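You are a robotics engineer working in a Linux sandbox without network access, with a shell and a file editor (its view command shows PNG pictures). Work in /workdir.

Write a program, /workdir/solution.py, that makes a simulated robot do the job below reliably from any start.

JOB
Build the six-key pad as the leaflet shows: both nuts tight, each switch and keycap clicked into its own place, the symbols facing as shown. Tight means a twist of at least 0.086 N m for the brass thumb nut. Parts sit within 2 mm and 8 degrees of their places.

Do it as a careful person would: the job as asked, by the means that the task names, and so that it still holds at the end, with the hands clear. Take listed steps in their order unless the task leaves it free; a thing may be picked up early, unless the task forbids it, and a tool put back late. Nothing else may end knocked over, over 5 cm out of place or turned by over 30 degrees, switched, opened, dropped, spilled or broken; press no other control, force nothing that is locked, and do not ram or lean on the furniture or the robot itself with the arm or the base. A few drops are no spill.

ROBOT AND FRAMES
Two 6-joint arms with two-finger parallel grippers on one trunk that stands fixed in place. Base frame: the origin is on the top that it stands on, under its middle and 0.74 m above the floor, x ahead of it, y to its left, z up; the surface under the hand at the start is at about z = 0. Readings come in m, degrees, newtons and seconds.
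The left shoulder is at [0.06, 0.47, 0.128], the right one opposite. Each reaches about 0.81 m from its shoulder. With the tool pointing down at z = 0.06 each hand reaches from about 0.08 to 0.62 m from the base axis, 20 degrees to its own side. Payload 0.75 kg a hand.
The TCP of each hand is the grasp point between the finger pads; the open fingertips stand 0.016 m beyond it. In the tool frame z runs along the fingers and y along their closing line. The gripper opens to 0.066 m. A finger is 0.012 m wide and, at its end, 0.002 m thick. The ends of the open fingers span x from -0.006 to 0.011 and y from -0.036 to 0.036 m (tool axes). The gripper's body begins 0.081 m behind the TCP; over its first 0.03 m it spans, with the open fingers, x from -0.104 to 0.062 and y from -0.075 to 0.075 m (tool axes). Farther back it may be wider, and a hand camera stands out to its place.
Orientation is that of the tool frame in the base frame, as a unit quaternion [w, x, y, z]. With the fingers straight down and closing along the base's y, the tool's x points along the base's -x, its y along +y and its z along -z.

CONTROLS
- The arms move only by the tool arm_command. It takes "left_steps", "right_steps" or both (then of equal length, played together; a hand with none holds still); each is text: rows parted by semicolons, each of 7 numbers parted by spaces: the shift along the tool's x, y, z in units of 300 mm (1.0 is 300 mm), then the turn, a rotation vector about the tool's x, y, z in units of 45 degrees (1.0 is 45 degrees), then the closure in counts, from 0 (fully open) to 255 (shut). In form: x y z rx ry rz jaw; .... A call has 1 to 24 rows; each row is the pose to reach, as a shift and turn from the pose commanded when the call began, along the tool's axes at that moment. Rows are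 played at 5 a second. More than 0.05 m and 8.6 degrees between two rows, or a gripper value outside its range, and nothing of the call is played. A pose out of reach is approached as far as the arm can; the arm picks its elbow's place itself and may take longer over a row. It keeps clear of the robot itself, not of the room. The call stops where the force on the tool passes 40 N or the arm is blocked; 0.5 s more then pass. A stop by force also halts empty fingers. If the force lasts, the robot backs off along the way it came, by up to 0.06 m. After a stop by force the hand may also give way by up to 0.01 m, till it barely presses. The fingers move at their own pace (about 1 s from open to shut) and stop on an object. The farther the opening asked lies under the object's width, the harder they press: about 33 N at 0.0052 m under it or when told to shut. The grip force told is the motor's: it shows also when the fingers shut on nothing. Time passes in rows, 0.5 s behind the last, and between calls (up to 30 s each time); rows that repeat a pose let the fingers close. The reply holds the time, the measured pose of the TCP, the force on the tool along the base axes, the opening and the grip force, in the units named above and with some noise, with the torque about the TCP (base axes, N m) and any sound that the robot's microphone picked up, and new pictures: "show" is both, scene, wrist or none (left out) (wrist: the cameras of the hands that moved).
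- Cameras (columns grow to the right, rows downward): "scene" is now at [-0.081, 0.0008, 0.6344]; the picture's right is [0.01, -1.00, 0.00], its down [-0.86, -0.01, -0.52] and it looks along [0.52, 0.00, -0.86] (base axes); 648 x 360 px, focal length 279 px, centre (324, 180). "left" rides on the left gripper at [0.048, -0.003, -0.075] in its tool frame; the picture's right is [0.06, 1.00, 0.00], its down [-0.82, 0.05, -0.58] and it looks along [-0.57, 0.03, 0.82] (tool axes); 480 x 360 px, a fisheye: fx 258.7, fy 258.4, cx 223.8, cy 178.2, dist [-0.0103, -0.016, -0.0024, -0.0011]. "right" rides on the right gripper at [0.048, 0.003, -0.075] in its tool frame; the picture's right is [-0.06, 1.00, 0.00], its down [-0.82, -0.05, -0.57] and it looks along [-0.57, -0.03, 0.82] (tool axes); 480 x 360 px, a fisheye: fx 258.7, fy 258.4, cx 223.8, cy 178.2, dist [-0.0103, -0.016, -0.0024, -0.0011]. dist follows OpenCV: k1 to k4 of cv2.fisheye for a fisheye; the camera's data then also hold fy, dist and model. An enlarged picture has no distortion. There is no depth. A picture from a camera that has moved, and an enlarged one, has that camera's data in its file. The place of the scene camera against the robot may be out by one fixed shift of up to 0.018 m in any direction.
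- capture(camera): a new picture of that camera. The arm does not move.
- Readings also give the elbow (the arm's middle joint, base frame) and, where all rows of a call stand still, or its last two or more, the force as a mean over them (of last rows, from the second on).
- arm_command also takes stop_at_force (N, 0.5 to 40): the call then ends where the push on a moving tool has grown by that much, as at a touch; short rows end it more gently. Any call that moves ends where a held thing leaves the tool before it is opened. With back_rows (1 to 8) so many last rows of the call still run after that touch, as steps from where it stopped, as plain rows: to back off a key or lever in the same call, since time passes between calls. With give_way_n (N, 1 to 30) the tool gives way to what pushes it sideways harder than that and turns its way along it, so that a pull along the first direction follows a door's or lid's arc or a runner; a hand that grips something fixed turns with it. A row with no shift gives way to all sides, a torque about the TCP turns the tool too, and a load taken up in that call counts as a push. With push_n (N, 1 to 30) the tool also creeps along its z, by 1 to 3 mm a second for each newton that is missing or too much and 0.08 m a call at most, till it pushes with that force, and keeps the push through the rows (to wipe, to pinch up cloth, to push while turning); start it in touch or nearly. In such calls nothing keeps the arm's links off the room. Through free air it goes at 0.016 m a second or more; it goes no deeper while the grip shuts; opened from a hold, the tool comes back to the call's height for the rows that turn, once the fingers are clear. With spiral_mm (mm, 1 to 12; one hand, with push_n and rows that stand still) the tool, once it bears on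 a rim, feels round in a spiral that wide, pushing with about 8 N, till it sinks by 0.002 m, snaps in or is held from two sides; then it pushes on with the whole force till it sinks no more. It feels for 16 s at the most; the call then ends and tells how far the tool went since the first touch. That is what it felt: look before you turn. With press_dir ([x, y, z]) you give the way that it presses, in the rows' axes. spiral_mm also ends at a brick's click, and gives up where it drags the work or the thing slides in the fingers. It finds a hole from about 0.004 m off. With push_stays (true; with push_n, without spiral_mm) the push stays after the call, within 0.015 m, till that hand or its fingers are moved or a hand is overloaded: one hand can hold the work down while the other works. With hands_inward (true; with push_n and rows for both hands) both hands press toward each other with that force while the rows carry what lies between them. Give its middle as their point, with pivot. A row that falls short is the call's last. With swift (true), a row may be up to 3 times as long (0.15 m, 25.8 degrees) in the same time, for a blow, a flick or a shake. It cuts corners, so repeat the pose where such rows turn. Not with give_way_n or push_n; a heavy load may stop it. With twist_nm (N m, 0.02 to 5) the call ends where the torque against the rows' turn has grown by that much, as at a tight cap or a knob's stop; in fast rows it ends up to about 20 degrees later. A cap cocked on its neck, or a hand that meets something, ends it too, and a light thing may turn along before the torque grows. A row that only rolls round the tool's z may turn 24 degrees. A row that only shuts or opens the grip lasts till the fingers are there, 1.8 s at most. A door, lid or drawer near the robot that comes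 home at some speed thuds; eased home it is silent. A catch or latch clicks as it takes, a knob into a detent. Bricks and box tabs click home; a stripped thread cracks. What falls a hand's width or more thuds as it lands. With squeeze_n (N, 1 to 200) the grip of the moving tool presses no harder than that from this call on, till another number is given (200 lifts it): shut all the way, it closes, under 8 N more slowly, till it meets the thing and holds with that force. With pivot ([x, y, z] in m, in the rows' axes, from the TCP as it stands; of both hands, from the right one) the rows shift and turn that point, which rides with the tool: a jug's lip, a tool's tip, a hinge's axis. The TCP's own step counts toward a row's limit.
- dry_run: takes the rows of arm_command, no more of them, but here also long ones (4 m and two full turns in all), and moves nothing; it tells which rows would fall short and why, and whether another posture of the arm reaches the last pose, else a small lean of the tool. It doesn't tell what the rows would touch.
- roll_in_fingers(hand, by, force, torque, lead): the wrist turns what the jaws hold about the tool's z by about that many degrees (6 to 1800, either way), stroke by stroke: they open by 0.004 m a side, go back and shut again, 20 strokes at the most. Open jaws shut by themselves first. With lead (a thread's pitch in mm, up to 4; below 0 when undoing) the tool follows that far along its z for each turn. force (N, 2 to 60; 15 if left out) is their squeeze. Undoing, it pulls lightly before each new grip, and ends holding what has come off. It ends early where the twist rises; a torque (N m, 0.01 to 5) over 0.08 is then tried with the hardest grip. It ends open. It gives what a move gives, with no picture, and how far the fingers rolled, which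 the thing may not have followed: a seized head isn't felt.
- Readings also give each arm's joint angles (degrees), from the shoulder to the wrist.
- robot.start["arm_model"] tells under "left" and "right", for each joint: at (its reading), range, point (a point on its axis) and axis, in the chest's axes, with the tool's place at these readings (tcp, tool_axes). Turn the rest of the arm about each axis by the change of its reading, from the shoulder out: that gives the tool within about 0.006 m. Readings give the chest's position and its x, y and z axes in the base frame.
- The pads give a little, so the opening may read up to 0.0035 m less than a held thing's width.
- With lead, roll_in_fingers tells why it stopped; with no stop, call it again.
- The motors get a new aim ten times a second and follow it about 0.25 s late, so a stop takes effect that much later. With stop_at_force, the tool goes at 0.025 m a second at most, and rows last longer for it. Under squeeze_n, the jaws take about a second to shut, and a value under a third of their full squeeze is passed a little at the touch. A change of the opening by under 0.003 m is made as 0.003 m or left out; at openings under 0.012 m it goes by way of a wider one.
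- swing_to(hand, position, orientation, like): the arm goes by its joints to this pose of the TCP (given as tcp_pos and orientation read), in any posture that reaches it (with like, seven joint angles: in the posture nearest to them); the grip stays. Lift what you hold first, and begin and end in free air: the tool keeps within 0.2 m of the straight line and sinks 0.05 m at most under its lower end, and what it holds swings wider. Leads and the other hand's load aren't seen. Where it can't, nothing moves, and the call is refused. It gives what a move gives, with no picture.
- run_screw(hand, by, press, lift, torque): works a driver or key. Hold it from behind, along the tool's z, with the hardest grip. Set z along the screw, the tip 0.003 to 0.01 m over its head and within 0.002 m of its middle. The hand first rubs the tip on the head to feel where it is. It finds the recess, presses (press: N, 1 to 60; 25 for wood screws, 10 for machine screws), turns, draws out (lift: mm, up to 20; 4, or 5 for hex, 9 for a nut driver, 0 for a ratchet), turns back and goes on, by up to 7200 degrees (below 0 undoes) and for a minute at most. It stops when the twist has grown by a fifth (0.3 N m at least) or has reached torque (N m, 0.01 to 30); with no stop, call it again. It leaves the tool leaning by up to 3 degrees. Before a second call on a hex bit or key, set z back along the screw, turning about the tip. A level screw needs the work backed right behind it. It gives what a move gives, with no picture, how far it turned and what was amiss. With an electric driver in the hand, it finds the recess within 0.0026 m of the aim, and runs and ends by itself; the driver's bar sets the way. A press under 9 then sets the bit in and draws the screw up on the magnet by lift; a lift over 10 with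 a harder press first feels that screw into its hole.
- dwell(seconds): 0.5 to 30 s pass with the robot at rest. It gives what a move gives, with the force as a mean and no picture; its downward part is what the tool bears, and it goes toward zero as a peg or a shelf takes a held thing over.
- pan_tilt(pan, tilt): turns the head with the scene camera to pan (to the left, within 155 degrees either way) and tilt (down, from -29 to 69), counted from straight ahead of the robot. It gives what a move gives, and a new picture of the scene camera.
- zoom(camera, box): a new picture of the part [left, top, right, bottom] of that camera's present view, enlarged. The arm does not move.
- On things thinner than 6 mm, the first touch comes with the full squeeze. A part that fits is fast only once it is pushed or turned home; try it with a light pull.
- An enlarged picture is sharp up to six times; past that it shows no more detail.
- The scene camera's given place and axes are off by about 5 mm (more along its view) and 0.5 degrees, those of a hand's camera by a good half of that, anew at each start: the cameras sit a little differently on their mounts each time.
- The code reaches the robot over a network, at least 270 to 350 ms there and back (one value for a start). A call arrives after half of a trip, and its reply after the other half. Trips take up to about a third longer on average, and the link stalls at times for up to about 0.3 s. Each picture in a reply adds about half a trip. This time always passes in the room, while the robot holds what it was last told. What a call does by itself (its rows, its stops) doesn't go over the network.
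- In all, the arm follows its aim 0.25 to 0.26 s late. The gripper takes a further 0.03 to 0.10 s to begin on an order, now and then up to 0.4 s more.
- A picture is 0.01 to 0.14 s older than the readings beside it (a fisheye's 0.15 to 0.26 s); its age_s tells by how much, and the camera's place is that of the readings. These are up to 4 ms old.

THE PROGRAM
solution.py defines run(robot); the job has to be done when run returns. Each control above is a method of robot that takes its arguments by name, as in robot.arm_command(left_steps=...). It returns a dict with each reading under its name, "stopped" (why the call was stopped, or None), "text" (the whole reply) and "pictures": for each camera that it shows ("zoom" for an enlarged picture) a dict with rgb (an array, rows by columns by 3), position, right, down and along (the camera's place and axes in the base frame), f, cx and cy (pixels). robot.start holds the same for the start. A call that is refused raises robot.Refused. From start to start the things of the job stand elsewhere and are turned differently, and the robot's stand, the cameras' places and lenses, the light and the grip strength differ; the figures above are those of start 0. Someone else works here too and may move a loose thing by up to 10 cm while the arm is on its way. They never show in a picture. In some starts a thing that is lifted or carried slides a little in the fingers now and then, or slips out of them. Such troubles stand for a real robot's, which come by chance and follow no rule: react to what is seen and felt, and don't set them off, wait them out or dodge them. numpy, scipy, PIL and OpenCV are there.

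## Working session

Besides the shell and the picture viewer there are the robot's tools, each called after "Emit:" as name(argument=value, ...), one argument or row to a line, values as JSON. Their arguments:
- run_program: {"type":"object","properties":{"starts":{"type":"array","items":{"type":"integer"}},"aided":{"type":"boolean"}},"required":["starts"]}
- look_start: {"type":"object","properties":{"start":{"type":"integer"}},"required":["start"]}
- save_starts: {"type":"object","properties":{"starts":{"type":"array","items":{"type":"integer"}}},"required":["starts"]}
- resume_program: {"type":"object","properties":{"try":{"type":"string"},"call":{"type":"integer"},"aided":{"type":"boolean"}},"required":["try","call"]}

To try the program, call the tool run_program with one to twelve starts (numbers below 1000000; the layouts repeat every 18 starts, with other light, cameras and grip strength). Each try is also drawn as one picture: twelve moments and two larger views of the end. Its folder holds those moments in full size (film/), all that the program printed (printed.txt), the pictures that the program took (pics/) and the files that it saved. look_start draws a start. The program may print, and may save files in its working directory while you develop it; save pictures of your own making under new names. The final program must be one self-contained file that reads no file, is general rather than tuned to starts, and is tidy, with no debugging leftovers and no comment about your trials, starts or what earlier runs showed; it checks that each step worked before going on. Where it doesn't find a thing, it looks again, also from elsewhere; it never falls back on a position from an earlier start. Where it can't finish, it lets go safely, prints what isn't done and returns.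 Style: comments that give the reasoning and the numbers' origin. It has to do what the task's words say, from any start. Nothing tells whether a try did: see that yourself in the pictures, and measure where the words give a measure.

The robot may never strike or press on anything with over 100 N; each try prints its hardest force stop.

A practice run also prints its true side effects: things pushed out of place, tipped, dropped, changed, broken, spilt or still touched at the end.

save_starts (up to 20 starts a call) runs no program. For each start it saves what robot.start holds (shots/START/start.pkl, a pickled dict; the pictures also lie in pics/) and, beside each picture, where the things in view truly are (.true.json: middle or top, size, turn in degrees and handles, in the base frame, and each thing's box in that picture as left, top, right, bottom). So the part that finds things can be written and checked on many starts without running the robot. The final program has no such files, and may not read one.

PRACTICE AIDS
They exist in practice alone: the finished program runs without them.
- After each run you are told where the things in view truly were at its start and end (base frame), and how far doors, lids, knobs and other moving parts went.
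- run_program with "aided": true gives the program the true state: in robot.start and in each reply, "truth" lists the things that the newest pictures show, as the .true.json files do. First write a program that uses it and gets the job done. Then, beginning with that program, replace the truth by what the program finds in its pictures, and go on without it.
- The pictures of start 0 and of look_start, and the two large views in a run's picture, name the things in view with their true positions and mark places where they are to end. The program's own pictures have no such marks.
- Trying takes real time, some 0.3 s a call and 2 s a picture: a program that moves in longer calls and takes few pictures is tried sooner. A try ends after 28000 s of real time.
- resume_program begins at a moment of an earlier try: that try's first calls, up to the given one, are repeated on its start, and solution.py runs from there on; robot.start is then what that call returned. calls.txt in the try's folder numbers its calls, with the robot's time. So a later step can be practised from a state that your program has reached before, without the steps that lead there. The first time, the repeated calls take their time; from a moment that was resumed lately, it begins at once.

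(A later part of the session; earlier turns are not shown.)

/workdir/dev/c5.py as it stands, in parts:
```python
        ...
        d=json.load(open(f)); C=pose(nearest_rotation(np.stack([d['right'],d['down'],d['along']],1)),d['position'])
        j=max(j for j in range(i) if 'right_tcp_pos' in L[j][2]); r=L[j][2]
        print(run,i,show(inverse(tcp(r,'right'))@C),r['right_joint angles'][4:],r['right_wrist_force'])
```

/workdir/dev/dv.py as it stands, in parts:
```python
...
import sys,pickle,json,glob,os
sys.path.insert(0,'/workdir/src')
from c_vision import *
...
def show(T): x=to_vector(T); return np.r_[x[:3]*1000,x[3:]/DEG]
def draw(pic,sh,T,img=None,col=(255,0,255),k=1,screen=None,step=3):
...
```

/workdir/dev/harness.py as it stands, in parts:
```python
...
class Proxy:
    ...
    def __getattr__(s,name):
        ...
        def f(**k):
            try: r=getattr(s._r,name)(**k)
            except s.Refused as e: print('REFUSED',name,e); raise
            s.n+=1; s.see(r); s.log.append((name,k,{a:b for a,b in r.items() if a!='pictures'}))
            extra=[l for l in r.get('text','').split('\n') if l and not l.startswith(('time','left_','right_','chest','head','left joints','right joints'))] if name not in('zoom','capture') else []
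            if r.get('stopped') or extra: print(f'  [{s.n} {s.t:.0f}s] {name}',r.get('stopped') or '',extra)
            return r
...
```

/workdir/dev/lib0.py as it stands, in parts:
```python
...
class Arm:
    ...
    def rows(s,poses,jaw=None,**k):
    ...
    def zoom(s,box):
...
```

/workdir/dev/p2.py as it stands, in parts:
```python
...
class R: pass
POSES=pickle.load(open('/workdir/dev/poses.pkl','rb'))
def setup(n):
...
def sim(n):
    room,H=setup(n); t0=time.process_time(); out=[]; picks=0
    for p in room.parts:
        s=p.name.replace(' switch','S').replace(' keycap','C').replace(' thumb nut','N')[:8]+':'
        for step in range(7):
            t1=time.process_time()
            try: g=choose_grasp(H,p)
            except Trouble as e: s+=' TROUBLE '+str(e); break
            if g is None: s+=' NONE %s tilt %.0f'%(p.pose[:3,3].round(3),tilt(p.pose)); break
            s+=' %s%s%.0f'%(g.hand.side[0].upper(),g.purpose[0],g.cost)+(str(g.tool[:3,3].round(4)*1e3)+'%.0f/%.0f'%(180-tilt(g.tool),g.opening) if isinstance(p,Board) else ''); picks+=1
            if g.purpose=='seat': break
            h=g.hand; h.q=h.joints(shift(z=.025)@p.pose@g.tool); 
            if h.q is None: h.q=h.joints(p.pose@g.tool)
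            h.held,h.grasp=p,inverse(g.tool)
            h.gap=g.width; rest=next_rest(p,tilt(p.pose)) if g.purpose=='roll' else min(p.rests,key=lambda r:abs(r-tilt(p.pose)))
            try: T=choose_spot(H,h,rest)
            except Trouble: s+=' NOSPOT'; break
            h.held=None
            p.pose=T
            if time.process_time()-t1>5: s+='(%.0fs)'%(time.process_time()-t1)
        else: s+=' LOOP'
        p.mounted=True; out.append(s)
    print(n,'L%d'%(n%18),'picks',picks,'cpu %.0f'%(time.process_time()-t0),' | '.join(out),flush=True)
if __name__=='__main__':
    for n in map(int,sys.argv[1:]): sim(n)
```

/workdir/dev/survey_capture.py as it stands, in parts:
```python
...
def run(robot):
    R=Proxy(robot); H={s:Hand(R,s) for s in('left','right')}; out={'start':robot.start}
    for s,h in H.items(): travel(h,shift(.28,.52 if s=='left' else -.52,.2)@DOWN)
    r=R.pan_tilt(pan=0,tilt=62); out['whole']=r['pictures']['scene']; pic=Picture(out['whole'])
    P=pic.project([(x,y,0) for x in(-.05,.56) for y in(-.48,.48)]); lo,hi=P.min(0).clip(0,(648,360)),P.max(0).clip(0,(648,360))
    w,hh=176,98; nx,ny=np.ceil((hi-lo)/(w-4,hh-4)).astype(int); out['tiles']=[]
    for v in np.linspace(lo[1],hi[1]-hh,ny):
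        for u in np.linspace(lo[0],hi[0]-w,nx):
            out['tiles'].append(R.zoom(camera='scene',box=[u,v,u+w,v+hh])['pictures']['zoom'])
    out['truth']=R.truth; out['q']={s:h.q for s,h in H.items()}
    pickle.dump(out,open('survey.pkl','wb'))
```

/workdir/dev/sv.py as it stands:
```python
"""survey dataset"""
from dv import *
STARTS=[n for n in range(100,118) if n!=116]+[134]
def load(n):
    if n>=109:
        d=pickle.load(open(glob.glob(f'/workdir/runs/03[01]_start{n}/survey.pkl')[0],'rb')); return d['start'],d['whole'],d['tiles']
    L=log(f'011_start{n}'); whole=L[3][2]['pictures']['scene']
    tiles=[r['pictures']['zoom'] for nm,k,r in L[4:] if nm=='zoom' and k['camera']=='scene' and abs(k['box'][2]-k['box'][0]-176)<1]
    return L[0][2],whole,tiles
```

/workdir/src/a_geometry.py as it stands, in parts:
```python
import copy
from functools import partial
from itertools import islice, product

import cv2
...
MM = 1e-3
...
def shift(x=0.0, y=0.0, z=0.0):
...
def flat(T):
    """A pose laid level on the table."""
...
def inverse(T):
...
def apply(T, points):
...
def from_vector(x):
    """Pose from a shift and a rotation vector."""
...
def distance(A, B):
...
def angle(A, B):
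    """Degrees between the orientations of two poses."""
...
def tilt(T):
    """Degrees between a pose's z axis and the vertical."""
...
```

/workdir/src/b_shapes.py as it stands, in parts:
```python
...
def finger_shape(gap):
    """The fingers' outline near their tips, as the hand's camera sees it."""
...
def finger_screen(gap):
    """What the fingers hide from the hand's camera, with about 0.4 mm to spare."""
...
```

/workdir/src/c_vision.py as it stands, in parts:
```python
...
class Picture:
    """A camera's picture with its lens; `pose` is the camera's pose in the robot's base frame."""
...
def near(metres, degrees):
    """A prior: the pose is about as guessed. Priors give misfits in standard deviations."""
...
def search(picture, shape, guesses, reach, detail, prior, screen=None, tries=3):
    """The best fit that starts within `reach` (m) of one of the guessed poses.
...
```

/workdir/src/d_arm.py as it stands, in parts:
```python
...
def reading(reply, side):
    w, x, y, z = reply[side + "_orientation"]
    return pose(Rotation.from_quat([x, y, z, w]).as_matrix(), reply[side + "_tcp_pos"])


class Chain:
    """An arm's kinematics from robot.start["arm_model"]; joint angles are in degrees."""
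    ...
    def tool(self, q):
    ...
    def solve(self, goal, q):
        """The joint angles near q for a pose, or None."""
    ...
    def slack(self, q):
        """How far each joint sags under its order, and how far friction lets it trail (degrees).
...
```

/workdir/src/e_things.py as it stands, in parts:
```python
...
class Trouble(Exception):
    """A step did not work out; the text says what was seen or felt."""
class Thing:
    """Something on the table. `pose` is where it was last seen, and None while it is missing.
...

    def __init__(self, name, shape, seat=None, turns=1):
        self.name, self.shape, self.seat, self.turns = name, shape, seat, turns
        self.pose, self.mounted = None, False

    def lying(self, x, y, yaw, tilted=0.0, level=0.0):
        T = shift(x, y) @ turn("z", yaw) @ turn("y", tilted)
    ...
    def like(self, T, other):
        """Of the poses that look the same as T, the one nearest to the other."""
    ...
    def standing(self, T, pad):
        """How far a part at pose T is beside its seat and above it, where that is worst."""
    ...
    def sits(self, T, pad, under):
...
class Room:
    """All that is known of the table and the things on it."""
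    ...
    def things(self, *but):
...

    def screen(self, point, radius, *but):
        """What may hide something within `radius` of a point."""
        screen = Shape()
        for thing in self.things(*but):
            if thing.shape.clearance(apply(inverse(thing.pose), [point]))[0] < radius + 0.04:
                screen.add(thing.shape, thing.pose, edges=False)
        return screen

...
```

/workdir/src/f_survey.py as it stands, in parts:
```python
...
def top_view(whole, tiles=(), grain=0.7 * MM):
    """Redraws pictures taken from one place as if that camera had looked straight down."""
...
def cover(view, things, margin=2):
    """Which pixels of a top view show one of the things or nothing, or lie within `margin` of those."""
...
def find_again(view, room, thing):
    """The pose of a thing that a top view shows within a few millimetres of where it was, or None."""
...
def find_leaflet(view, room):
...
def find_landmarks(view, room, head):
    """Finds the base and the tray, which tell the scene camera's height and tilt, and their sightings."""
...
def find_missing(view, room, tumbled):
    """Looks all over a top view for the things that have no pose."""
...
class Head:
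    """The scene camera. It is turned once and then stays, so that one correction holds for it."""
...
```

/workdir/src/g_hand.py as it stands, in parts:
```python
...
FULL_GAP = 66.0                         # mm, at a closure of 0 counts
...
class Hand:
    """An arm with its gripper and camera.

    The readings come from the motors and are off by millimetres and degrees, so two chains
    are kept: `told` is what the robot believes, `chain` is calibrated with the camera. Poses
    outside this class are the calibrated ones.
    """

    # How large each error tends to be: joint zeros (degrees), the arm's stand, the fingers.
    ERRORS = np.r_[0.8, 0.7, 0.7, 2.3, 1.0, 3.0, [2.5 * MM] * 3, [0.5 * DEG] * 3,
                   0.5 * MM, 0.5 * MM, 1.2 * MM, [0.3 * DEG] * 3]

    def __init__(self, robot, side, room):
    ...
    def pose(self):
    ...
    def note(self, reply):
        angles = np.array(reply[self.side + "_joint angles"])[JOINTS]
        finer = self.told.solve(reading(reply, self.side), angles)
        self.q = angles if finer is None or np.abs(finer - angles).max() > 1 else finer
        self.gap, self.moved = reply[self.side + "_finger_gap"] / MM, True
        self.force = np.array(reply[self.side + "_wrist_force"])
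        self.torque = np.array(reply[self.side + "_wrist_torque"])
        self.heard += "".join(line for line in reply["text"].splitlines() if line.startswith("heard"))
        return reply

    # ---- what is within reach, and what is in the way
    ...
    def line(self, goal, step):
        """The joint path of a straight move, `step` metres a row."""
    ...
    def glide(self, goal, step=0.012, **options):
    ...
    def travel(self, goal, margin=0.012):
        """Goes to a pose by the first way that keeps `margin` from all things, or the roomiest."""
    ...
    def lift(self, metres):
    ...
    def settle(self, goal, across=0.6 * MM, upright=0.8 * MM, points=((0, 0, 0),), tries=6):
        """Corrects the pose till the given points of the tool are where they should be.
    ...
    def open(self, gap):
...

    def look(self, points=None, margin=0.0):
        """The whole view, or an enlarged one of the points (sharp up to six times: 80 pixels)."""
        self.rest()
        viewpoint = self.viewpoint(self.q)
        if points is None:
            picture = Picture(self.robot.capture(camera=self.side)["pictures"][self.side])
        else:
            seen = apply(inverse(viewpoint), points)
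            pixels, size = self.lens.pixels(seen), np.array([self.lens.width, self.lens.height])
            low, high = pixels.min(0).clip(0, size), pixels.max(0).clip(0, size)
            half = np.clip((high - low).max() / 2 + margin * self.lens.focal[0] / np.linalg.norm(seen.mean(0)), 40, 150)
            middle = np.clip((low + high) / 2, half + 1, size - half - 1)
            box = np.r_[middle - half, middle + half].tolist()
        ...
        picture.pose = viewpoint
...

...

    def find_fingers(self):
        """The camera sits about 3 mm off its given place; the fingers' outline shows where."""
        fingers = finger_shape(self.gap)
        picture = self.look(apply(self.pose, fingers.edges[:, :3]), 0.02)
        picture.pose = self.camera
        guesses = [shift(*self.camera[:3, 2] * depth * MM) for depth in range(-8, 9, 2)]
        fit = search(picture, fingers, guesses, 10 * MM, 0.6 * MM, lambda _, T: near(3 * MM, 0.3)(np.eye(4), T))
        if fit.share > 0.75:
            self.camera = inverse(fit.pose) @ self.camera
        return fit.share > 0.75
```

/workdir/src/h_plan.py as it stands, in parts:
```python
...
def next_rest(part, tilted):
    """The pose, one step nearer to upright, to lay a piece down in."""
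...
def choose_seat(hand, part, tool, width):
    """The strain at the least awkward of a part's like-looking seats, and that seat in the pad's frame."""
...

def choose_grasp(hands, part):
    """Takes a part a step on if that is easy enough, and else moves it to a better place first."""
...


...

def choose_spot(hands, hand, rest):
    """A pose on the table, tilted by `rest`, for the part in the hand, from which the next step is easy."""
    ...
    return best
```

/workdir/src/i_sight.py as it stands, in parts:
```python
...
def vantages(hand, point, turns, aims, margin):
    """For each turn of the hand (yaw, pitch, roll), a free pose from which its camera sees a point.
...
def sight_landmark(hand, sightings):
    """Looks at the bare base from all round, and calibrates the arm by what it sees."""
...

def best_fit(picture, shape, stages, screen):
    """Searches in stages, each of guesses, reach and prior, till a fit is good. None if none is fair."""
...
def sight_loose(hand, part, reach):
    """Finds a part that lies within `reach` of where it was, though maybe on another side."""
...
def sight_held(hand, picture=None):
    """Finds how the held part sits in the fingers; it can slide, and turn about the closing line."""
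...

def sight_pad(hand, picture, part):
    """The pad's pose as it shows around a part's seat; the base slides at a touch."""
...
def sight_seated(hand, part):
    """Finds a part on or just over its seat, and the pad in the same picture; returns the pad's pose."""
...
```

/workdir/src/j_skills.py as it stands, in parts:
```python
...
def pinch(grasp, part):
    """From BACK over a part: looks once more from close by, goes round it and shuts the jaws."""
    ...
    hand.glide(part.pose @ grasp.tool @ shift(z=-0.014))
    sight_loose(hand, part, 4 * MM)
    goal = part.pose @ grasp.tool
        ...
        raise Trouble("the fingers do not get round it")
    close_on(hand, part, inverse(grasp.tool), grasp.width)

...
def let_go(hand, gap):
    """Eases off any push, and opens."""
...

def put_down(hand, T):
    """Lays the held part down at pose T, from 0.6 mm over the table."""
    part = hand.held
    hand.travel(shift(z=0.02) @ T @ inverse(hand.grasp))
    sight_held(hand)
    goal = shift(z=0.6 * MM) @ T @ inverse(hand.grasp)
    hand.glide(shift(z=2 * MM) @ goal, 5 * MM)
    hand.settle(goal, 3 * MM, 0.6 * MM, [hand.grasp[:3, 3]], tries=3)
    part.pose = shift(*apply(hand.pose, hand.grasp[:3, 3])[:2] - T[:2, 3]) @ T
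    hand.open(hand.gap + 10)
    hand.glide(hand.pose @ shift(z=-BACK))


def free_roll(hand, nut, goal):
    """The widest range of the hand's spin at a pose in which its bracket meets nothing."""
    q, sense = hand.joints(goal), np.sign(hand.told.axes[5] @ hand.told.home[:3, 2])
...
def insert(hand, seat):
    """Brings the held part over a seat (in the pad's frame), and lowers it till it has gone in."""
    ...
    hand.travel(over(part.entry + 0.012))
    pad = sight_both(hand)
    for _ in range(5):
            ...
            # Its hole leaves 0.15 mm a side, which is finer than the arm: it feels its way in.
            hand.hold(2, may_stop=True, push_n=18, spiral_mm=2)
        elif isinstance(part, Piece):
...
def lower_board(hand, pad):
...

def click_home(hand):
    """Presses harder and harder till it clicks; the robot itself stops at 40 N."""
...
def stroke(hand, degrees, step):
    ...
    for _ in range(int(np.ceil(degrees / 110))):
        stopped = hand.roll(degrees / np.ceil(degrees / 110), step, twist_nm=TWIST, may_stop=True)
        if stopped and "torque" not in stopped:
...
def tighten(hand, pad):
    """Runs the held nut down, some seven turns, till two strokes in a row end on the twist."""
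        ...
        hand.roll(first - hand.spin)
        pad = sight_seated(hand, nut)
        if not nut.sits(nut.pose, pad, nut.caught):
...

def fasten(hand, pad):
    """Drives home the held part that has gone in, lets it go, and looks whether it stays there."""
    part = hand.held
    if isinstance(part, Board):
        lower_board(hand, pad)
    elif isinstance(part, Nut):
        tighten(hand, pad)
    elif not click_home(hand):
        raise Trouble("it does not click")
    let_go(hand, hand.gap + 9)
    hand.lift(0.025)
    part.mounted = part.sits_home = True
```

```bash
cd /workdir/src && python - <<'EOF'
def sub(f,a,b):
    s=open(f).read(); assert s.count(a)==1,(f,a,s.count(a)); open(f,'w').write(s.replace(a,b))
sub('e_things.py','''        self.pose, self.mounted = None, False
''','''        self.pose, self.mounted = None, False
        self.fast = False       # it has clicked in, or has been screwed tight
''')
sub('g_hand.py','''        self.heard += "".join(line for line in reply["text"].splitlines() if line.startswith("heard"))
        return reply
''','''        return self.listen(reply)

    def listen(self, reply):
        self.heard += "".join(line for line in reply["text"].splitlines() if line.startswith("heard"))
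        return reply
''')
s=open('g_hand.py').read()
i=s.index('    def look(self'); j=s.index('    def screen(self')
s=s[:i]+'''    def look(self, points, margin):
        """An enlarged picture of the points and `margin` around them (sharp up to six times: 80 pixels)."""
        self.rest()
        viewpoint = self.viewpoint(self.q)
        seen = apply(inverse(viewpoint), points)
        pixels, size = self.lens.pixels(seen), np.array([self.lens.width, self.lens.height])
        low, high = pixels.min(0).clip(0, size), pixels.max(0).clip(0, size)
        half = np.clip((high - low).max() / 2 + margin * self.lens.focal[0] / np.linalg.norm(seen.mean(0)), 40, 150)
        middle = np.clip((low + high) / 2, half + 1, size - half - 1)
        reply = self.listen(self.robot.zoom(camera=self.side, box=np.r_[middle - half, middle + half].tolist()))
        picture = Picture(reply["pictures"]["zoom"])
        picture.pose = viewpoint
        return picture

'''+s[j:]
i=s.index('    def find_fingers')
s=s[:i]+'''    def find_fingers(self):
        """The camera sits about 3 mm off its given place; the fingers' outline shows where."""
        guesses = [shift(*self.camera[:3, 2] * depth * MM) for depth in range(-8, 9, 2)]
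        for gap in (FULL_GAP, 45, 25):
            self.open(gap)
            fingers = finger_shape(self.gap)
            picture = self.look(apply(self.pose, fingers.edges[:, :3]), 0.02)
            picture.pose = self.camera
            fit = search(picture, fingers, guesses, 10 * MM, 0.6 * MM, lambda _, T: near(3 * MM, 0.3)(np.eye(4), T))
            if fit.share > 0.75:
                self.camera = inverse(fit.pose) @ self.camera
                return
        raise Trouble(f"the {self.side} camera does not show the fingers")
'''
open('g_hand.py','w').write(s)
sub('g_hand.py','''        self.force = np.array(reply[self.side + "_wrist_force"])
        self.torque = np.array(reply[self.side + "_wrist_torque"])
''','')
s=open('j_skills.py').read()
i=s.index('def put_down'); j=s.index('def free_roll')
s=s[:i]+'''def put_down(hand, T):
    """Lays the held part down at pose T, from 0.6 mm over the table."""
    part = hand.held
    hand.travel(shift(z=0.02) @ T @ inverse(hand.grasp))
    with suppress(Trouble):     # unseen, it is taken to sit as it did
        sight_held(hand)
    goal = shift(z=0.6 * MM) @ T @ inverse(hand.grasp)
    hand.glide(shift(z=2 * MM) @ goal, 5 * MM)
    hand.settle(goal, 3 * MM, 0.6 * MM, [hand.grasp[:3, 3]], tries=3)
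    part.pose = shift(*apply(hand.pose, hand.grasp[:3, 3])[:2] - T[:2, 3]) @ T
    hand.open(hand.gap + 10)
    hand.glide(hand.pose @ shift(z=-BACK))


'''+s[j:]
i=s.index('def fasten')
s=s[:i]+'''def fasten(hand, pad):
    """Drives home the held part that has gone in, and lets it go."""
    part = hand.held
    if isinstance(part, Board):
        lower_board(hand, pad)
    elif isinstance(part, Nut):
        tighten(hand, pad)
        part.fast = True
    else:
        part.fast = click_home(hand)
    let_go(hand, hand.gap + 9)
    hand.lift(0.025)


def is_home(part, pad):
    """A board only has to lie in its place; a piece has to be fast there, too."""
    if isinstance(part, Board):
        return part.sits(part.pose, pad, part.home)
    return part.fast and distance(part.pose, pad @ part.seat) < 2.5 * MM
'''
open('j_skills.py','w').write(s)
sub('a_geometry.py','import copy\n','import copy\nfrom collections import Counter\nfrom contextlib import suppress\n')
EOF
cat > k_job.py <<'EOF'
from j_skills import *


# ---------------------------------------------------------------- the job

TRIES = 7       # so often a part may go wrong before the job is given up
LEANS = [(yaw, pitch, 0) for pitch in (-15, 0, 20) for yaw in (0, -40, 40, -90, 90, -140, 140)]


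class Job:
    def __init__(self, robot):
        self.robot, self.room, self.head = robot, Room(robot.start), Head(robot)
        self.hands = [Hand(robot, side, self.room) for side in ("left", "right")]

    def park(self, but=None):
        for hand in self.hands:
            if hand is not but:
                hand.park()

    def go(self, hand, goal, opening):
        """Only one hand is over the work at a time."""
        self.park(but=hand)
        hand.opening = opening
        hand.travel(goal)

    def go_and_see(self, point, span):
        """Takes the nearer hand to where its camera sees a point from `span` away, or a little farther."""
        for hand in sorted(self.hands, key=lambda hand: np.linalg.norm(hand.shoulder - point)):
            for goal in vantages(hand, point, LEANS, ((span, 0.65), (span + 0.04, 0.65)), 0.012):
                self.go(hand, goal, FULL_GAP)
                return hand
        raise Trouble("no hand gets to see the place")

    # ---- finding things

    def prepare(self):
        """Calibrates the cameras and arms on the base, and finds all things."""
        for pan, tilt_down in ((0, 62), (8, 58), (-8, 58)):
            try:
                self.robot.pan_tilt(pan=pan, tilt=tilt_down)
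                self.park()
                sightings = find_landmarks(self.head.view(), self.room, self.head)
                for hand in self.hands:
                    hand.find_fingers()
                    sight_landmark(hand, sightings)
                    hand.park()
                landmark = self.room.base.pose
                self.survey(tumbled=False)
                base = self.room.base.pose
                if base is None or distance(base, landmark) > 2 * MM or angle(base, landmark) > 1:
                    raise Trouble("the base was moved while the arms were calibrated on it")
                self.room.base.pose = landmark
                return
            except Trouble as trouble:
                print(f"Looking again: {trouble}.")
                for part in self.room.parts:
                    part.pose = None
        raise Trouble("the cameras do not show the work")

    def survey(self, tumbled=True):
        """With the arms out of the way, checks where everything is."""
        self.park()
        room, view = self.room, self.head.view()
        find_leaflet(view, room)
        for thing in room.things(room.robot, room.leaflet):
            if not thing.mounted:
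                thing.pose = find_again(view, room, thing)
        find_missing(view, room, tumbled)

    def hunt(self, thing):
        """Looks for a missing thing with the scene camera, and then all over the table with the hands'."""
        self.survey()
        places = [(x, y * side, 0) for side in (1, -1) for x, y in
                  ((0.2, 0.08), (0.38, 0.08), (0.38, 0.26), (0.5, 0.3), (0.38, 0.44), (0.2, 0.26), (0.03, 0.26), (0.03, 0.09))]
        for place in np.array(places):
            if thing.pose is not None:
                return
            with suppress(Trouble):
                hand = self.go_and_see(place, 0.24)
                view = top_view(hand.look([place], 0.15))
                fingers = Thing("fingers", finger_screen(hand.gap))
                fingers.pose = hand.pose
                view.blind = cover(view, [fingers], 4)
                find_missing(view, self.room, tumbled=True)
        if thing.pose is None:
            raise Trouble(f"no camera shows the {thing.name}")

    # ---- building

    def approach(self, part):
        """Chooses a grasp and brings its hand over the part; the close look may change the choice."""
        there = None
        for _ in range(3):
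            grasp = choose_grasp(self.hands, part)
            if grasp is None and there is not None:
                break
            if grasp is None:       # the scene camera's millimetres may be all that is missing
                there = self.go_and_see(part.pose[:3, 3], 0.15)
            else:
                goal = part.pose @ grasp.tool @ shift(z=-BACK)
                if there is grasp.hand and distance(there.pose, goal) < 0.018 and angle(there.pose, goal) < 15:
                    there.opening = grasp.opening
                    return grasp
                there = grasp.hand
                self.go(there, goal, grasp.opening)
            sight_loose(there, part, 0.01)
        if grasp is None:
            raise Trouble("neither hand can get at it")
        return grasp

    def lay_down(self, hand, roll=False):
        """Puts the held part on the table, as it lay before or rolled one step nearer to upright."""
        part, tilted = hand.held, self.lay
        rest = next_rest(part, tilted) if roll else min(part.rests, key=lambda rest: abs(rest - tilted))
        put_down(hand, choose_spot(self.hands, hand, rest))

    def advance(self, part):
        """Takes a part one step on: to a better place, nearer to upright, or home."""
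        for thing in (self.room.base, part):
            if thing.pose is None:
                self.hunt(thing)
        grasp, pad = self.approach(part), self.room.base.pose
        hand, begun = grasp.hand, False
        hand.heard, self.lay = "", tilt(part.pose)
        if distance(part.pose, pad @ part.seat) < part.entry + 4 * MM:      # left there by an earlier try
            pad = sight_pad(hand, hand.look(apply(part.pose, part.shape.corners), 15 * MM), part)
            part.mounted = is_home(part, pad)
            if part.mounted:
                return
            begun = isinstance(part, Piece) and grasp.purpose == "seat" and part.sits(part.pose, pad, part.caught)
        part.fast = False
        pinch(grasp, part)
        if not begun:
            hand.lift(0.025)
            sight_held(hand)
            seat = choose_seat(hand, part, inverse(hand.grasp), hand.gap)[1] if grasp.purpose == "seat" else None
            if seat is None:
                return self.lay_down(hand, grasp.purpose == "roll")
            pad = insert(hand, seat)
        fasten(hand, pad)
        part.mounted = is_home(part, sight_seated(hand, part))
        if not part.mounted:
            raise Trouble("it is not home")

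    def free_hands(self):
        """After a mishap: lays down what a hand still holds, and backs the fingers out."""
        for hand in self.hands:
            part = hand.held
            if part is not None and hand.gap > 8:
                part.pose = hand.pose @ hand.grasp
                # What is on its stud or has clicked in would take the pad along.
                if not (isinstance(part, Piece) and distance(part.pose, self.room.base.pose @ part.seat) < part.caught + MM):
                    with suppress(Trouble):
                        hand.lift(0.025)
                        self.lay_down(hand)
                if hand.held is not None:
                    with suppress(Trouble):
                        hand.glide(shift(z=-hand.pose[2, 3]) @ hand.pose, 5 * MM, stop_at_force=8, may_stop=True)
            if hand.pose[2, 3] < 0.06 or hand.held is not None:
                hand.open(hand.gap + 8)
                with suppress(Trouble):
                    hand.lift(0.03)

    def look_over(self):
        """Checks each nut and the top of each key; one that has left its place is to be fitted again."""
        parts = self.room.parts
        shown = [part for part, above in zip(parts[2:], [None] * 2 + parts[10:] + [None] * 6)
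                 if part.mounted and not (above and above.mounted)]
        if shown:
            hand = self.go_and_see(apply(self.room.base.pose, (0, 0, 0.03)), 0.15)
        for part in shown:
            with suppress(Trouble):
                part.mounted = is_home(part, sight_seated(hand, part))

    def build(self):
        """Fits the parts in the leaflet's order, till a look over the whole pad finds all of them home."""
        parts, mishaps, steps = self.room.parts, Counter(), Counter()
        while not all(part.mounted for part in parts):
            part = next(part for part in parts if not part.mounted)
            steps[part] += 1
            if mishaps[part] >= TRIES or steps[part] > 3 * TRIES:
                raise Trouble(f"the {part.name} cannot be fitted")
            try:
                self.advance(part)
                if all(part.mounted for part in parts):
                    self.look_over()
            except (Trouble, self.robot.Refused) as trouble:
                print(f"The {part.name}: {trouble}.")
                mishaps[part] += 1
                self.free_hands()
                with suppress(Trouble):
                    self.survey()


def run(robot):
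    job = Job(robot)
    try:
        job.prepare()
        job.build()
    except (Trouble, robot.Refused) as trouble:
        print(f"Giving up: {trouble}.")
    job.free_hands()
    with suppress(Trouble):
        job.park()
    undone = [part.name for part in job.room.parts if not part.mounted]
    print("Not fitted: " + ", ".join(undone) + "." if undone else "The pad is built.")
EOF
cat > ../dev/trial.py <<'EOF'
"""dev wrapper: logs every step of src/k_job.py into trace.txt and saves overlays"""
import sys,time,traceback,os,pickle,builtins
sys.path.insert(0,'/workdir/dev')
SRC=os.environ.get('SRC','/workdir/src')
from dv import *
import k_job,j_skills,i_sight,h_plan,g_hand,f_survey
from k_job import *
MODS=[k_job,j_skills,i_sight,h_plan,g_hand,f_survey]
F=None; S={'n':0,'t':0,'pic':0,'depth':0,'truth':{}}
def L(*a):
    F.write('[%4d %6.1f] '%(S['n'],S['t'])+'  '*S['depth']+' '.join(str(x) for x in a)+'\n'); F.flush()
class Spy:
    def __init__(s,robot): s._r=robot; s.start=robot.start; s.Refused=robot.Refused
    def __getattr__(s,name):
        def f(**k):
            try: r=getattr(s._r,name)(**k)
            except s.Refused as e: L('REFUSED',name,e); raise
            S['n']+=1; S['t']=r.get('time',S['t'])
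            if 'left_wrist_force' in r: S['last']=r
            t=r.get('truth')
            if t:
                S['now']=t if isinstance(t,list) else t['things']
                for x in S['now']: S['truth'][x['name']]=x
            extra=[l for l in r.get('text','').split('\n') if l and not l.startswith(('time','left_','right_','chest','head ','head_','left joints','right joints'))] if name not in('zoom','capture','pan_tilt') else [l for l in r.get('text','').split('\n') if l.startswith('heard')]
            if extra: L('*',name,[e.replace('; the commanded pose is now the measured one','') for e in extra])
            return r
        return f
def patch(name,after=None,before=None):
    orig=getattr(k_job,name)
    def f(*a,**k):
        if before: before(*a,**k)
        S['depth']+=1
        try: r=orig(*a,**k)
        finally: S['depth']-=1
        if after: after(r,*a,**k)
        return r
    for m in MODS:
        if hasattr(m,name): setattr(m,name,f)
def method(cls,name,after=None,before=None,indent=1):
    orig=getattr(cls,name)
    def f(*a,**k):
        if before: before(*a,**k)
        S['depth']+=indent
        try: r=orig(*a,**k)
        finally: S['depth']-=indent
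        if after: after(r,*a,**k)
        return r
    setattr(cls,name,f)
def overlay(pic,shape,T,screen):
    S['pic']+=1; os.makedirs('ov',exist_ok=True)
    im=pic.rgb if T is None else draw(pic,shape,T,screen=screen,step=6)
    cv2.imwrite('ov/%03d.jpg'%S['pic'],im[...,::-1],[cv2.IMWRITE_JPEG_QUALITY,85]); return S['pic']
def fit_done(r,pic,shape,stages,screen):
    S['fit']='ov%d %s'%(overlay(pic,shape,r.pose if r else stages[0][0][0],screen),'%.2f/%d'%(r.share,r.count) if r else 'NONE')
    if r is None or r.share<.6:
        L('LOW',S['fit']); pickle.dump((pic,shape,[(g,re) for g,re,_ in stages],screen),open('ov/%03d.pkl'%S['pic'],'wb'))
def frc(h): r=S['last']; return 'F%s Tz%.2f gap%.1f'%(r[h.side+'_wrist_force'],r[h.side+'_wrist_torque'][2],h.gap)
def off(part,pad): seat=pad@part.seat; return '%s aside %.2f h %.2f'%(show(inverse(seat)@part.like(part.pose,seat)),*(x*1e3 for x in part.standing(part.pose,pad)))
def keep(key): return lambda h,*a,**k: S.__setitem__(key,{'T':a[0].pose if a and hasattr(a[0],'shape') else None,'G':h.grasp,'B':h.room.base.pose})
def install():
    patch('best_fit',fit_done)
    patch('sight_loose',lambda r,h,p,re:L('loose',S['fit'],show(inverse(S['a']['T'])@p.pose),'at',p.pose[:3,3]*1e3,'tilt %.0f'%tilt(p.pose)),keep('a'))
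    patch('sight_held',lambda r,h,*a:L('held',S['fit'],show(inverse(S['b']['G'])@h.grasp),'gap %.1f'%h.gap),keep('b'))
    patch('sight_pad',lambda r,h,pic,p:L('pad',S['fit'],show(inverse(S['c']['B']@p.seat)@r@p.seat)),keep('c'))
    patch('sight_both',lambda r,h:L('both',off(h.held,r),frc(h)))
    patch('sight_seated',lambda r,h,p:L('seated',p.name,S['fit'],off(p,r)))
    patch('choose_grasp',lambda g,H,p:L('grasp',None if g is None else '%s %s %.1f open %.0f %s'%(g.hand.side,g.purpose,g.cost,g.opening,g.tool[:3,3]*1e3)))
    patch('choose_spot',lambda T,H,h,rest:L('spot',T[:3,3]*1e3,rest))
    patch('close_on',lambda r,h,*a:L('closed',frc(h)))
    patch('free_roll',lambda r,*a:L('roll range',r))
    patch('stroke',lambda r,h,d,s:L('stroke',round(d),s,r,'spin %.0f'%h.spin,frc(h)))
    patch('click_home',lambda r,h:L('click',r,frc(h)))
    patch('calibrate',lambda r,s:L('cal',len(s),r[-1].round(1),'max',r.max().round(1),[c.chain.offsets for c in {s[-1].camera} if hasattr(c,'chain')]))
    method(Hand,'settle',lambda r,h,g,*a,**k:L('settle',r,show(inverse(g)@h.pose)))
    method(Hand,'press',lambda r,h,g,*a,**k:L('press',a,frc(h),((h.pose[:3,3]-g[:3,3])*1e3)))
    method(Hand,'travel',lambda r,h,g,*a,**k:L('travel',h.side,g[:3,3]*1e3,h.q.round(0)))
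    method(Hand,'find_fingers',lambda r,h:L('fingers',h.camera[:3,3]*1e3))
    method(Job,'advance',None,lambda j,p:L('=====',p.name,'cpu %.0f'%time.process_time()))
    method(Job,'survey',lambda r,j,**k:L('survey missing',[t.name for t in [j.room.base,j.room.tray,*j.room.stands,*j.room.parts] if t.pose is None],'base',None if j.room.base.pose is None else show(j.room.base.pose)))
    method(Job,'free_hands',None,lambda j:L('free hands'))
    method(Job,'hunt',None,lambda j,t:L('hunt',t.name))
    method(Job,'look_over',None,lambda j:L('look over'))
    method(Job,'__init__',lambda r,j,robot:S.__setitem__('job',j))
    def say(*a): L('PRINT',*a); builtins.print('%.0fs'%S['t'],*[str(x)[:150] for x in a])
    k_job.print=say
def main(robot,body=None):
    global F; F=open('trace.txt','w'); install(); t0=time.time(); R=Spy(robot)
    try: (body or k_job.run)(R)
    except Exception: L(traceback.format_exc()); print(traceback.format_exc()[-600:])
    R.capture(camera='scene'); pickle.dump(S.get('now'),open('truth_end.pkl','wb'))
    print('sim %.0f s, real %.0f s, cpu %.0f s, calls %d'%(S['t'],time.time()-t0,time.process_time(),S['n']))
EOF
cat > ../solution.py <<'EOF'
import sys; sys.path.insert(0,'/workdir/dev')
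import trial
def run(robot): trial.main(robot)
EOF
cd ../dev; python -c "import trial"; df -h /workdir | tail -1; rm rooms.pkl rooms2.pkl; du -sh /workdir/runs
```

```text
/dev/vda        252G  3.9G   78G   5% /
1.5G	/workdir/runs
```

```bash
cd /workdir/dev; cat > mock.py <<'EOF'
"""kinematic mock: no vision, perfect arm"""
import trial
from trial import *
from sv import load,STARTS
POSES=pickle.load(open('/workdir/dev/poses.pkl','rb'))
class Refused(Exception): pass
class Mock:
    Refused=Refused
    def __init__(s,n):
        s.start=load(n)[0]; s.ch={k:Chain(s.start,k) for k in('left','right')}; s.t=0
        s.q={k:np.array(s.start[k+'_joint angles'])[JOINTS] for k in s.ch}; s.order={k:reading(s.start,k) for k in s.ch}; s.gap={k:66 for k in s.ch}; s.width=15; s.turned=0; s.worst=1
    def reply(s,text='',stopped=None):
        r={'text':text,'stopped':stopped,'time':s.t,'pictures':{'zoom':s.start['pictures']['left']}}
        for k,c in s.ch.items():
            q=s.q[k]; T=c.tool(q); x,y,z,w=Rotation.from_matrix(T[:3,:3]).as_quat()
            r.update({k+'_tcp_pos':T[:3,3],k+'_orientation':[w,x,y,z],k+'_joint angles':np.insert(q,2,0),k+'_finger_gap':s.gap[k]*MM,k+'_wrist_force':[0,0,0],k+'_wrist_torque':[0,0,0]})
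        return r
    def arm_command(s,left_steps=None,right_steps=None,**o):
        k='left' if left_steps else 'right'; rows=np.array([[float(v) for v in r.split()] for r in (left_steps or right_steps).split(';')]); c=s.ch[k]
        assert len(rows)<=24; last=s.order[k]; q=s.q[k]; q0=q
        for r in rows:
            T=s.order[k]@from_vector(r[:6]*((.3,)*3+(45*DEG,)*3))
            assert distance(T,last)<.05 and (angle(T,last)<8.6 or angle(T,last)<24 and abs(T[:3,2]@last[:3,2])>.99999),(distance(T,last),angle(T,last))
            q=c.solve(T,q); assert q is not None; assert (q>c.limits[:,0]).all() and (q<c.limits[:,1]).all(),q; last=T
        s.order[k]=last; sag,fr=c.slack(q); d=q+sag-q0; s.q[k]=q0+d-np.clip(d,-fr,fr); s.t+=len(rows)*.2+.85
        s.gap[k]=66*(1-rows[-1,6]/255) if rows[-1,6]<255 else s.width
        if 'twist_nm' in o:
            s.turned+=abs(q[5]-q0[5])
            if s.turned>2500: s.q[k]=q0; s.order[k]=c.tool(q0); return s.reply('','torque')
        if 'spiral_mm' in o: s.order[k]=c.tool(s.q[k])
        return s.reply('heard: snap')
    def dwell(s,seconds): s.t+=seconds+.35; return s.reply()
    def zoom(s,**k): s.t+=.5; return s.reply()
    capture=pan_tilt=zoom
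    def swing_to(s,hand,position,orientation):
        w,x,y,z=orientation; s.order[hand]=pose(Rotation.from_quat([x,y,z,w]).as_matrix(),position); s.t+=1.5; return s.reply()
def body(R):
    job=Job(R); room=job.room; n=N[0]
    for x,T in zip([room.leaflet,room.tray,*room.stands,room.base,*room.parts],POSES[n]): x.pose=T.copy()
    for p in room.parts[2:4]: p.pose=flat(p.pose)
    for p in room.parts[:2]:
        if p.pose[2,3]>.008 and tilt(p.pose)<3: p.pose[2,3]=.014
    job.park()
    for h in job.hands:
        sg=[]; sight_landmark(h,sg); print(h.side,len(sg),end=' '); h.park()
    job.survey=lambda **k:job.park()
    job.build(); job.park(); print('done',n,end=' ')
N=[0]
def setup():
    def bf(pic,shape,stages,screen): G=stages[0][0]; return Fit(G[len(G)//2],1,100)
    i_sight.best_fit=k_job.best_fit=bf; trial.overlay=lambda *a:0
    i_sight.read_symbol=lambda pic,p,T,s:T
    i_sight.search_closely=lambda *a:Fit(np.eye(4),1); i_sight.calibrate=lambda s:np.zeros(1); i_sight.Sighting=lambda *a:None; k_job.calibrate=lambda s:np.zeros(1)
    def close(hand,part,grasp,width,o=j_skills.close_on): M[0].width=width-1; o(hand,part,grasp,width)
    k_job.close_on=close
    def ins(hand,seat,o=j_skills.insert): M[0].turned=0; return o(hand,seat)
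    k_job.insert=ins
M=[0]
if __name__=='__main__':
    n=int(sys.argv[1]); N[0]=n; os.makedirs('/tmp/mock%d'%n,exist_ok=True); os.chdir('/tmp/mock%d'%n); setup(); M[0]=Mock(n)
    _p=trial.patch
    trial.patch=lambda name,*a,**k:None if name=='calibrate' else _p(name,*a,**k)
    Hand.press=lambda s,goal,*a,**k:s.glide(goal)
    trial.main(M[0],body)
EOF
export OMP_NUM_THREADS=1 OPENBLAS_NUM_THREADS=1; timeout 500 python mock.py 105; head -70 /tmp/mock105/trace.txt | cut -c1-170
```

```text
left 8 right 7 done 105 sim 1477 s, real 54 s, cpu 54 s, calls 1001
[   2    5.2]   * arm_command ['heard: snap']
[   2    5.2] travel left [300.   451.01 190.  ] [  5. -21. 116.   0.  86.   5.]
[   4   10.1]   * arm_command ['heard: snap']
[   4   10.1] travel right [ 300.   -451.39  190.  ] [  5. -21. 116.  -0.  86.   5.]
[   5   14.4]   * arm_command ['heard: snap']
[   5   14.4] travel left [253.88  41.15  86.65] [66. 25. 79.  0. 77. -0.]
[   8   18.4]   * arm_command ['heard: snap']
[   8   18.4] travel left [256.57  35.07  89.28] [ 74.  25.  80. -19.  74. -33.]
[  11   24.8]   * arm_command ['heard: snap']
[  11   24.8] travel left [289.71  -9.55  86.65] [  65.   37.   58.   -0.   84. -151.]
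[  14   31.8]   * arm_command ['heard: snap']
[  15   33.0]   * arm_command ['heard: snap']
[  15   33.0] travel left [246.76  57.09  75.91] [ 66.  14. 100.  -0.  51.  -1.]
[  18   37.0]   * arm_command ['heard: snap']
[  18   37.0] travel left [226.84  47.67  73.02] [ 68.  11. 107.  -1.  42.  46.]
[  21   42.2]   * arm_command ['heard: snap']
[  21   42.2] travel left [258.1  -13.55  89.28] [ 63.  51.  34.  12. 108.  98.]
[  24   46.6]   * arm_command ['heard: snap']
[  24   46.6] travel left [247.21 -19.39  85.19] [ 73.  33.  68.  -9.  76. 159.]
[  27   53.2]   * arm_command ['heard: snap']
[  27   53.2] travel left [262.63  16.53  93.3 ] [ 63.  50.  35.   6. 113.  19.]
[  30   59.0]   * arm_command ['heard: snap']
[  30   59.0] travel left [300.   451.01 190.  ] [  5. -21. 116.   0.  86.   5.]
[  31   63.3]   * arm_command ['heard: snap']
[  31   63.3] travel right [254.74 -19.69  85.83] [67. 29. 72. -0. 79. -0.]
[  34   67.3]   * arm_command ['heard: snap']
[  34   67.3] travel right [254.22 -15.79  87.32] [59. 29. 75. 18. 76. 34.]
[  37   73.7]   * arm_command ['heard: snap']
[  37   73.7] travel right [258.54  42.71  85.83] [ 69.  42.  49.   0.  88. 152.]
[  40   80.7]   * arm_command ['heard: snap']
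[  41   81.9]   * arm_command ['heard: snap']
[  41   81.9] travel right [247.99 -35.55  75.06] [67. 17. 95.  0. 53. -0.]
[  44   85.9]   * arm_command ['heard: snap']
[  44   85.9] travel right [268.63 -40.41  73.38] [ 64.  15. 101.   1.  44. -46.]
[  47   92.1]   * arm_command ['heard: snap']
[  47   92.1] travel right [296.65  22.59  85.2 ] [  61.   36.   60.    9.   79. -157.]
[  50   99.1]   * arm_command ['heard: snap']
[  50   99.1] travel right [264.81 -40.95 165.89] [ 67.  45.  31.  -8. 123. -23.]
[  53  104.7]   * arm_command ['heard: snap']
[  53  104.7] travel right [ 300.   -451.39  190.  ] [  5. -21. 116.  -0.  86.   4.]
[  53  104.7] ===== circuit board cpu 2
[  53  104.7]   grasp left seat 1.1 open 44 [ 0.  0. -1.]
[  54  109.1]     * arm_command ['heard: snap']
[  54  109.1]   travel left [353.3  225.83  43.  ] [ 40.  12. 107.  -0.  61. -51.]
[  56  110.5]   loose ov0 1.00/100 [0. 0. 0. 0. 0. 0.] at [353.26 225.97  14.  ] tilt 0
[  56  110.5]   grasp left seat 1.1 open 44 [ 0.  0. -1.]
[  57  111.7]   * arm_command ['heard: snap']
[  59  113.1]   loose ov0 1.00/100 [0. 0. 0. 0. 0. 0.] at [353.26 225.97  14.  ] tilt 0
[  60  114.5]   * arm_command ['heard: snap']
[  62  116.4]     * arm_command ['heard: snap']
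[  63  117.3]   settle True [-0.06  0.5  -0.27 -0.04 -0.05 -0.08]
[  64  118.3]     * arm_command ['heard: snap']
[  64  118.3]   closed F[0, 0, 0] Tz0.00 gap31.0
[  65  120.0]   * arm_command ['heard: snap']
[  67  121.3]   held ov0 1.00/100 [ 0.  0. -0.  0.  0.  0.] gap 31.0
[  68  125.2]     * arm_command ['heard: snap']
[  68  125.2]   travel left [265.  11.  42.] [ 66.  33.  73.  -0.  73. -22.]
[  70  126.5]     held ov0 1.00/100 [-0. -0.  0.  0. -0.  0.] gap 31.0
[  70  126.5]     pad ov0 1.00/100 [0. 0. 0. 0. 0. 0.]
[  70  126.5]   both [-0.65  1.39 29.36  0.4  -0.53 -0.13] aside 1.70 h 30.11 F[0, 0, 0] Tz0.00 gap31.0
[  71  128.0]   * arm_command ['heard: snap']
[  73  129.3]     held ov0 1.00/100 [-0.  0.  0. -0.  0.  0.] gap 31.0
[  73  129.3]     pad ov0 1.00/100 [0. 0. 0. 0. 0. 0.]
[  73  129.3]   both [-0.32  0.78 15.    0.06  0.03 -0.03] aside 0.88 h 15.04 F[0, 0, 0] Tz0.00 gap31.0
[  74  130.4]     * arm_command ['heard: snap']
[  76  132.3]     * arm_command ['heard: snap']
[  78  134.2]     * arm_command ['heard: snap']
[  80  136.1]     * arm_command ['heard: snap']
[  82  138.0]     * arm_command ['heard: snap']
[  84  139.9]     * arm_command ['heard: snap']
```

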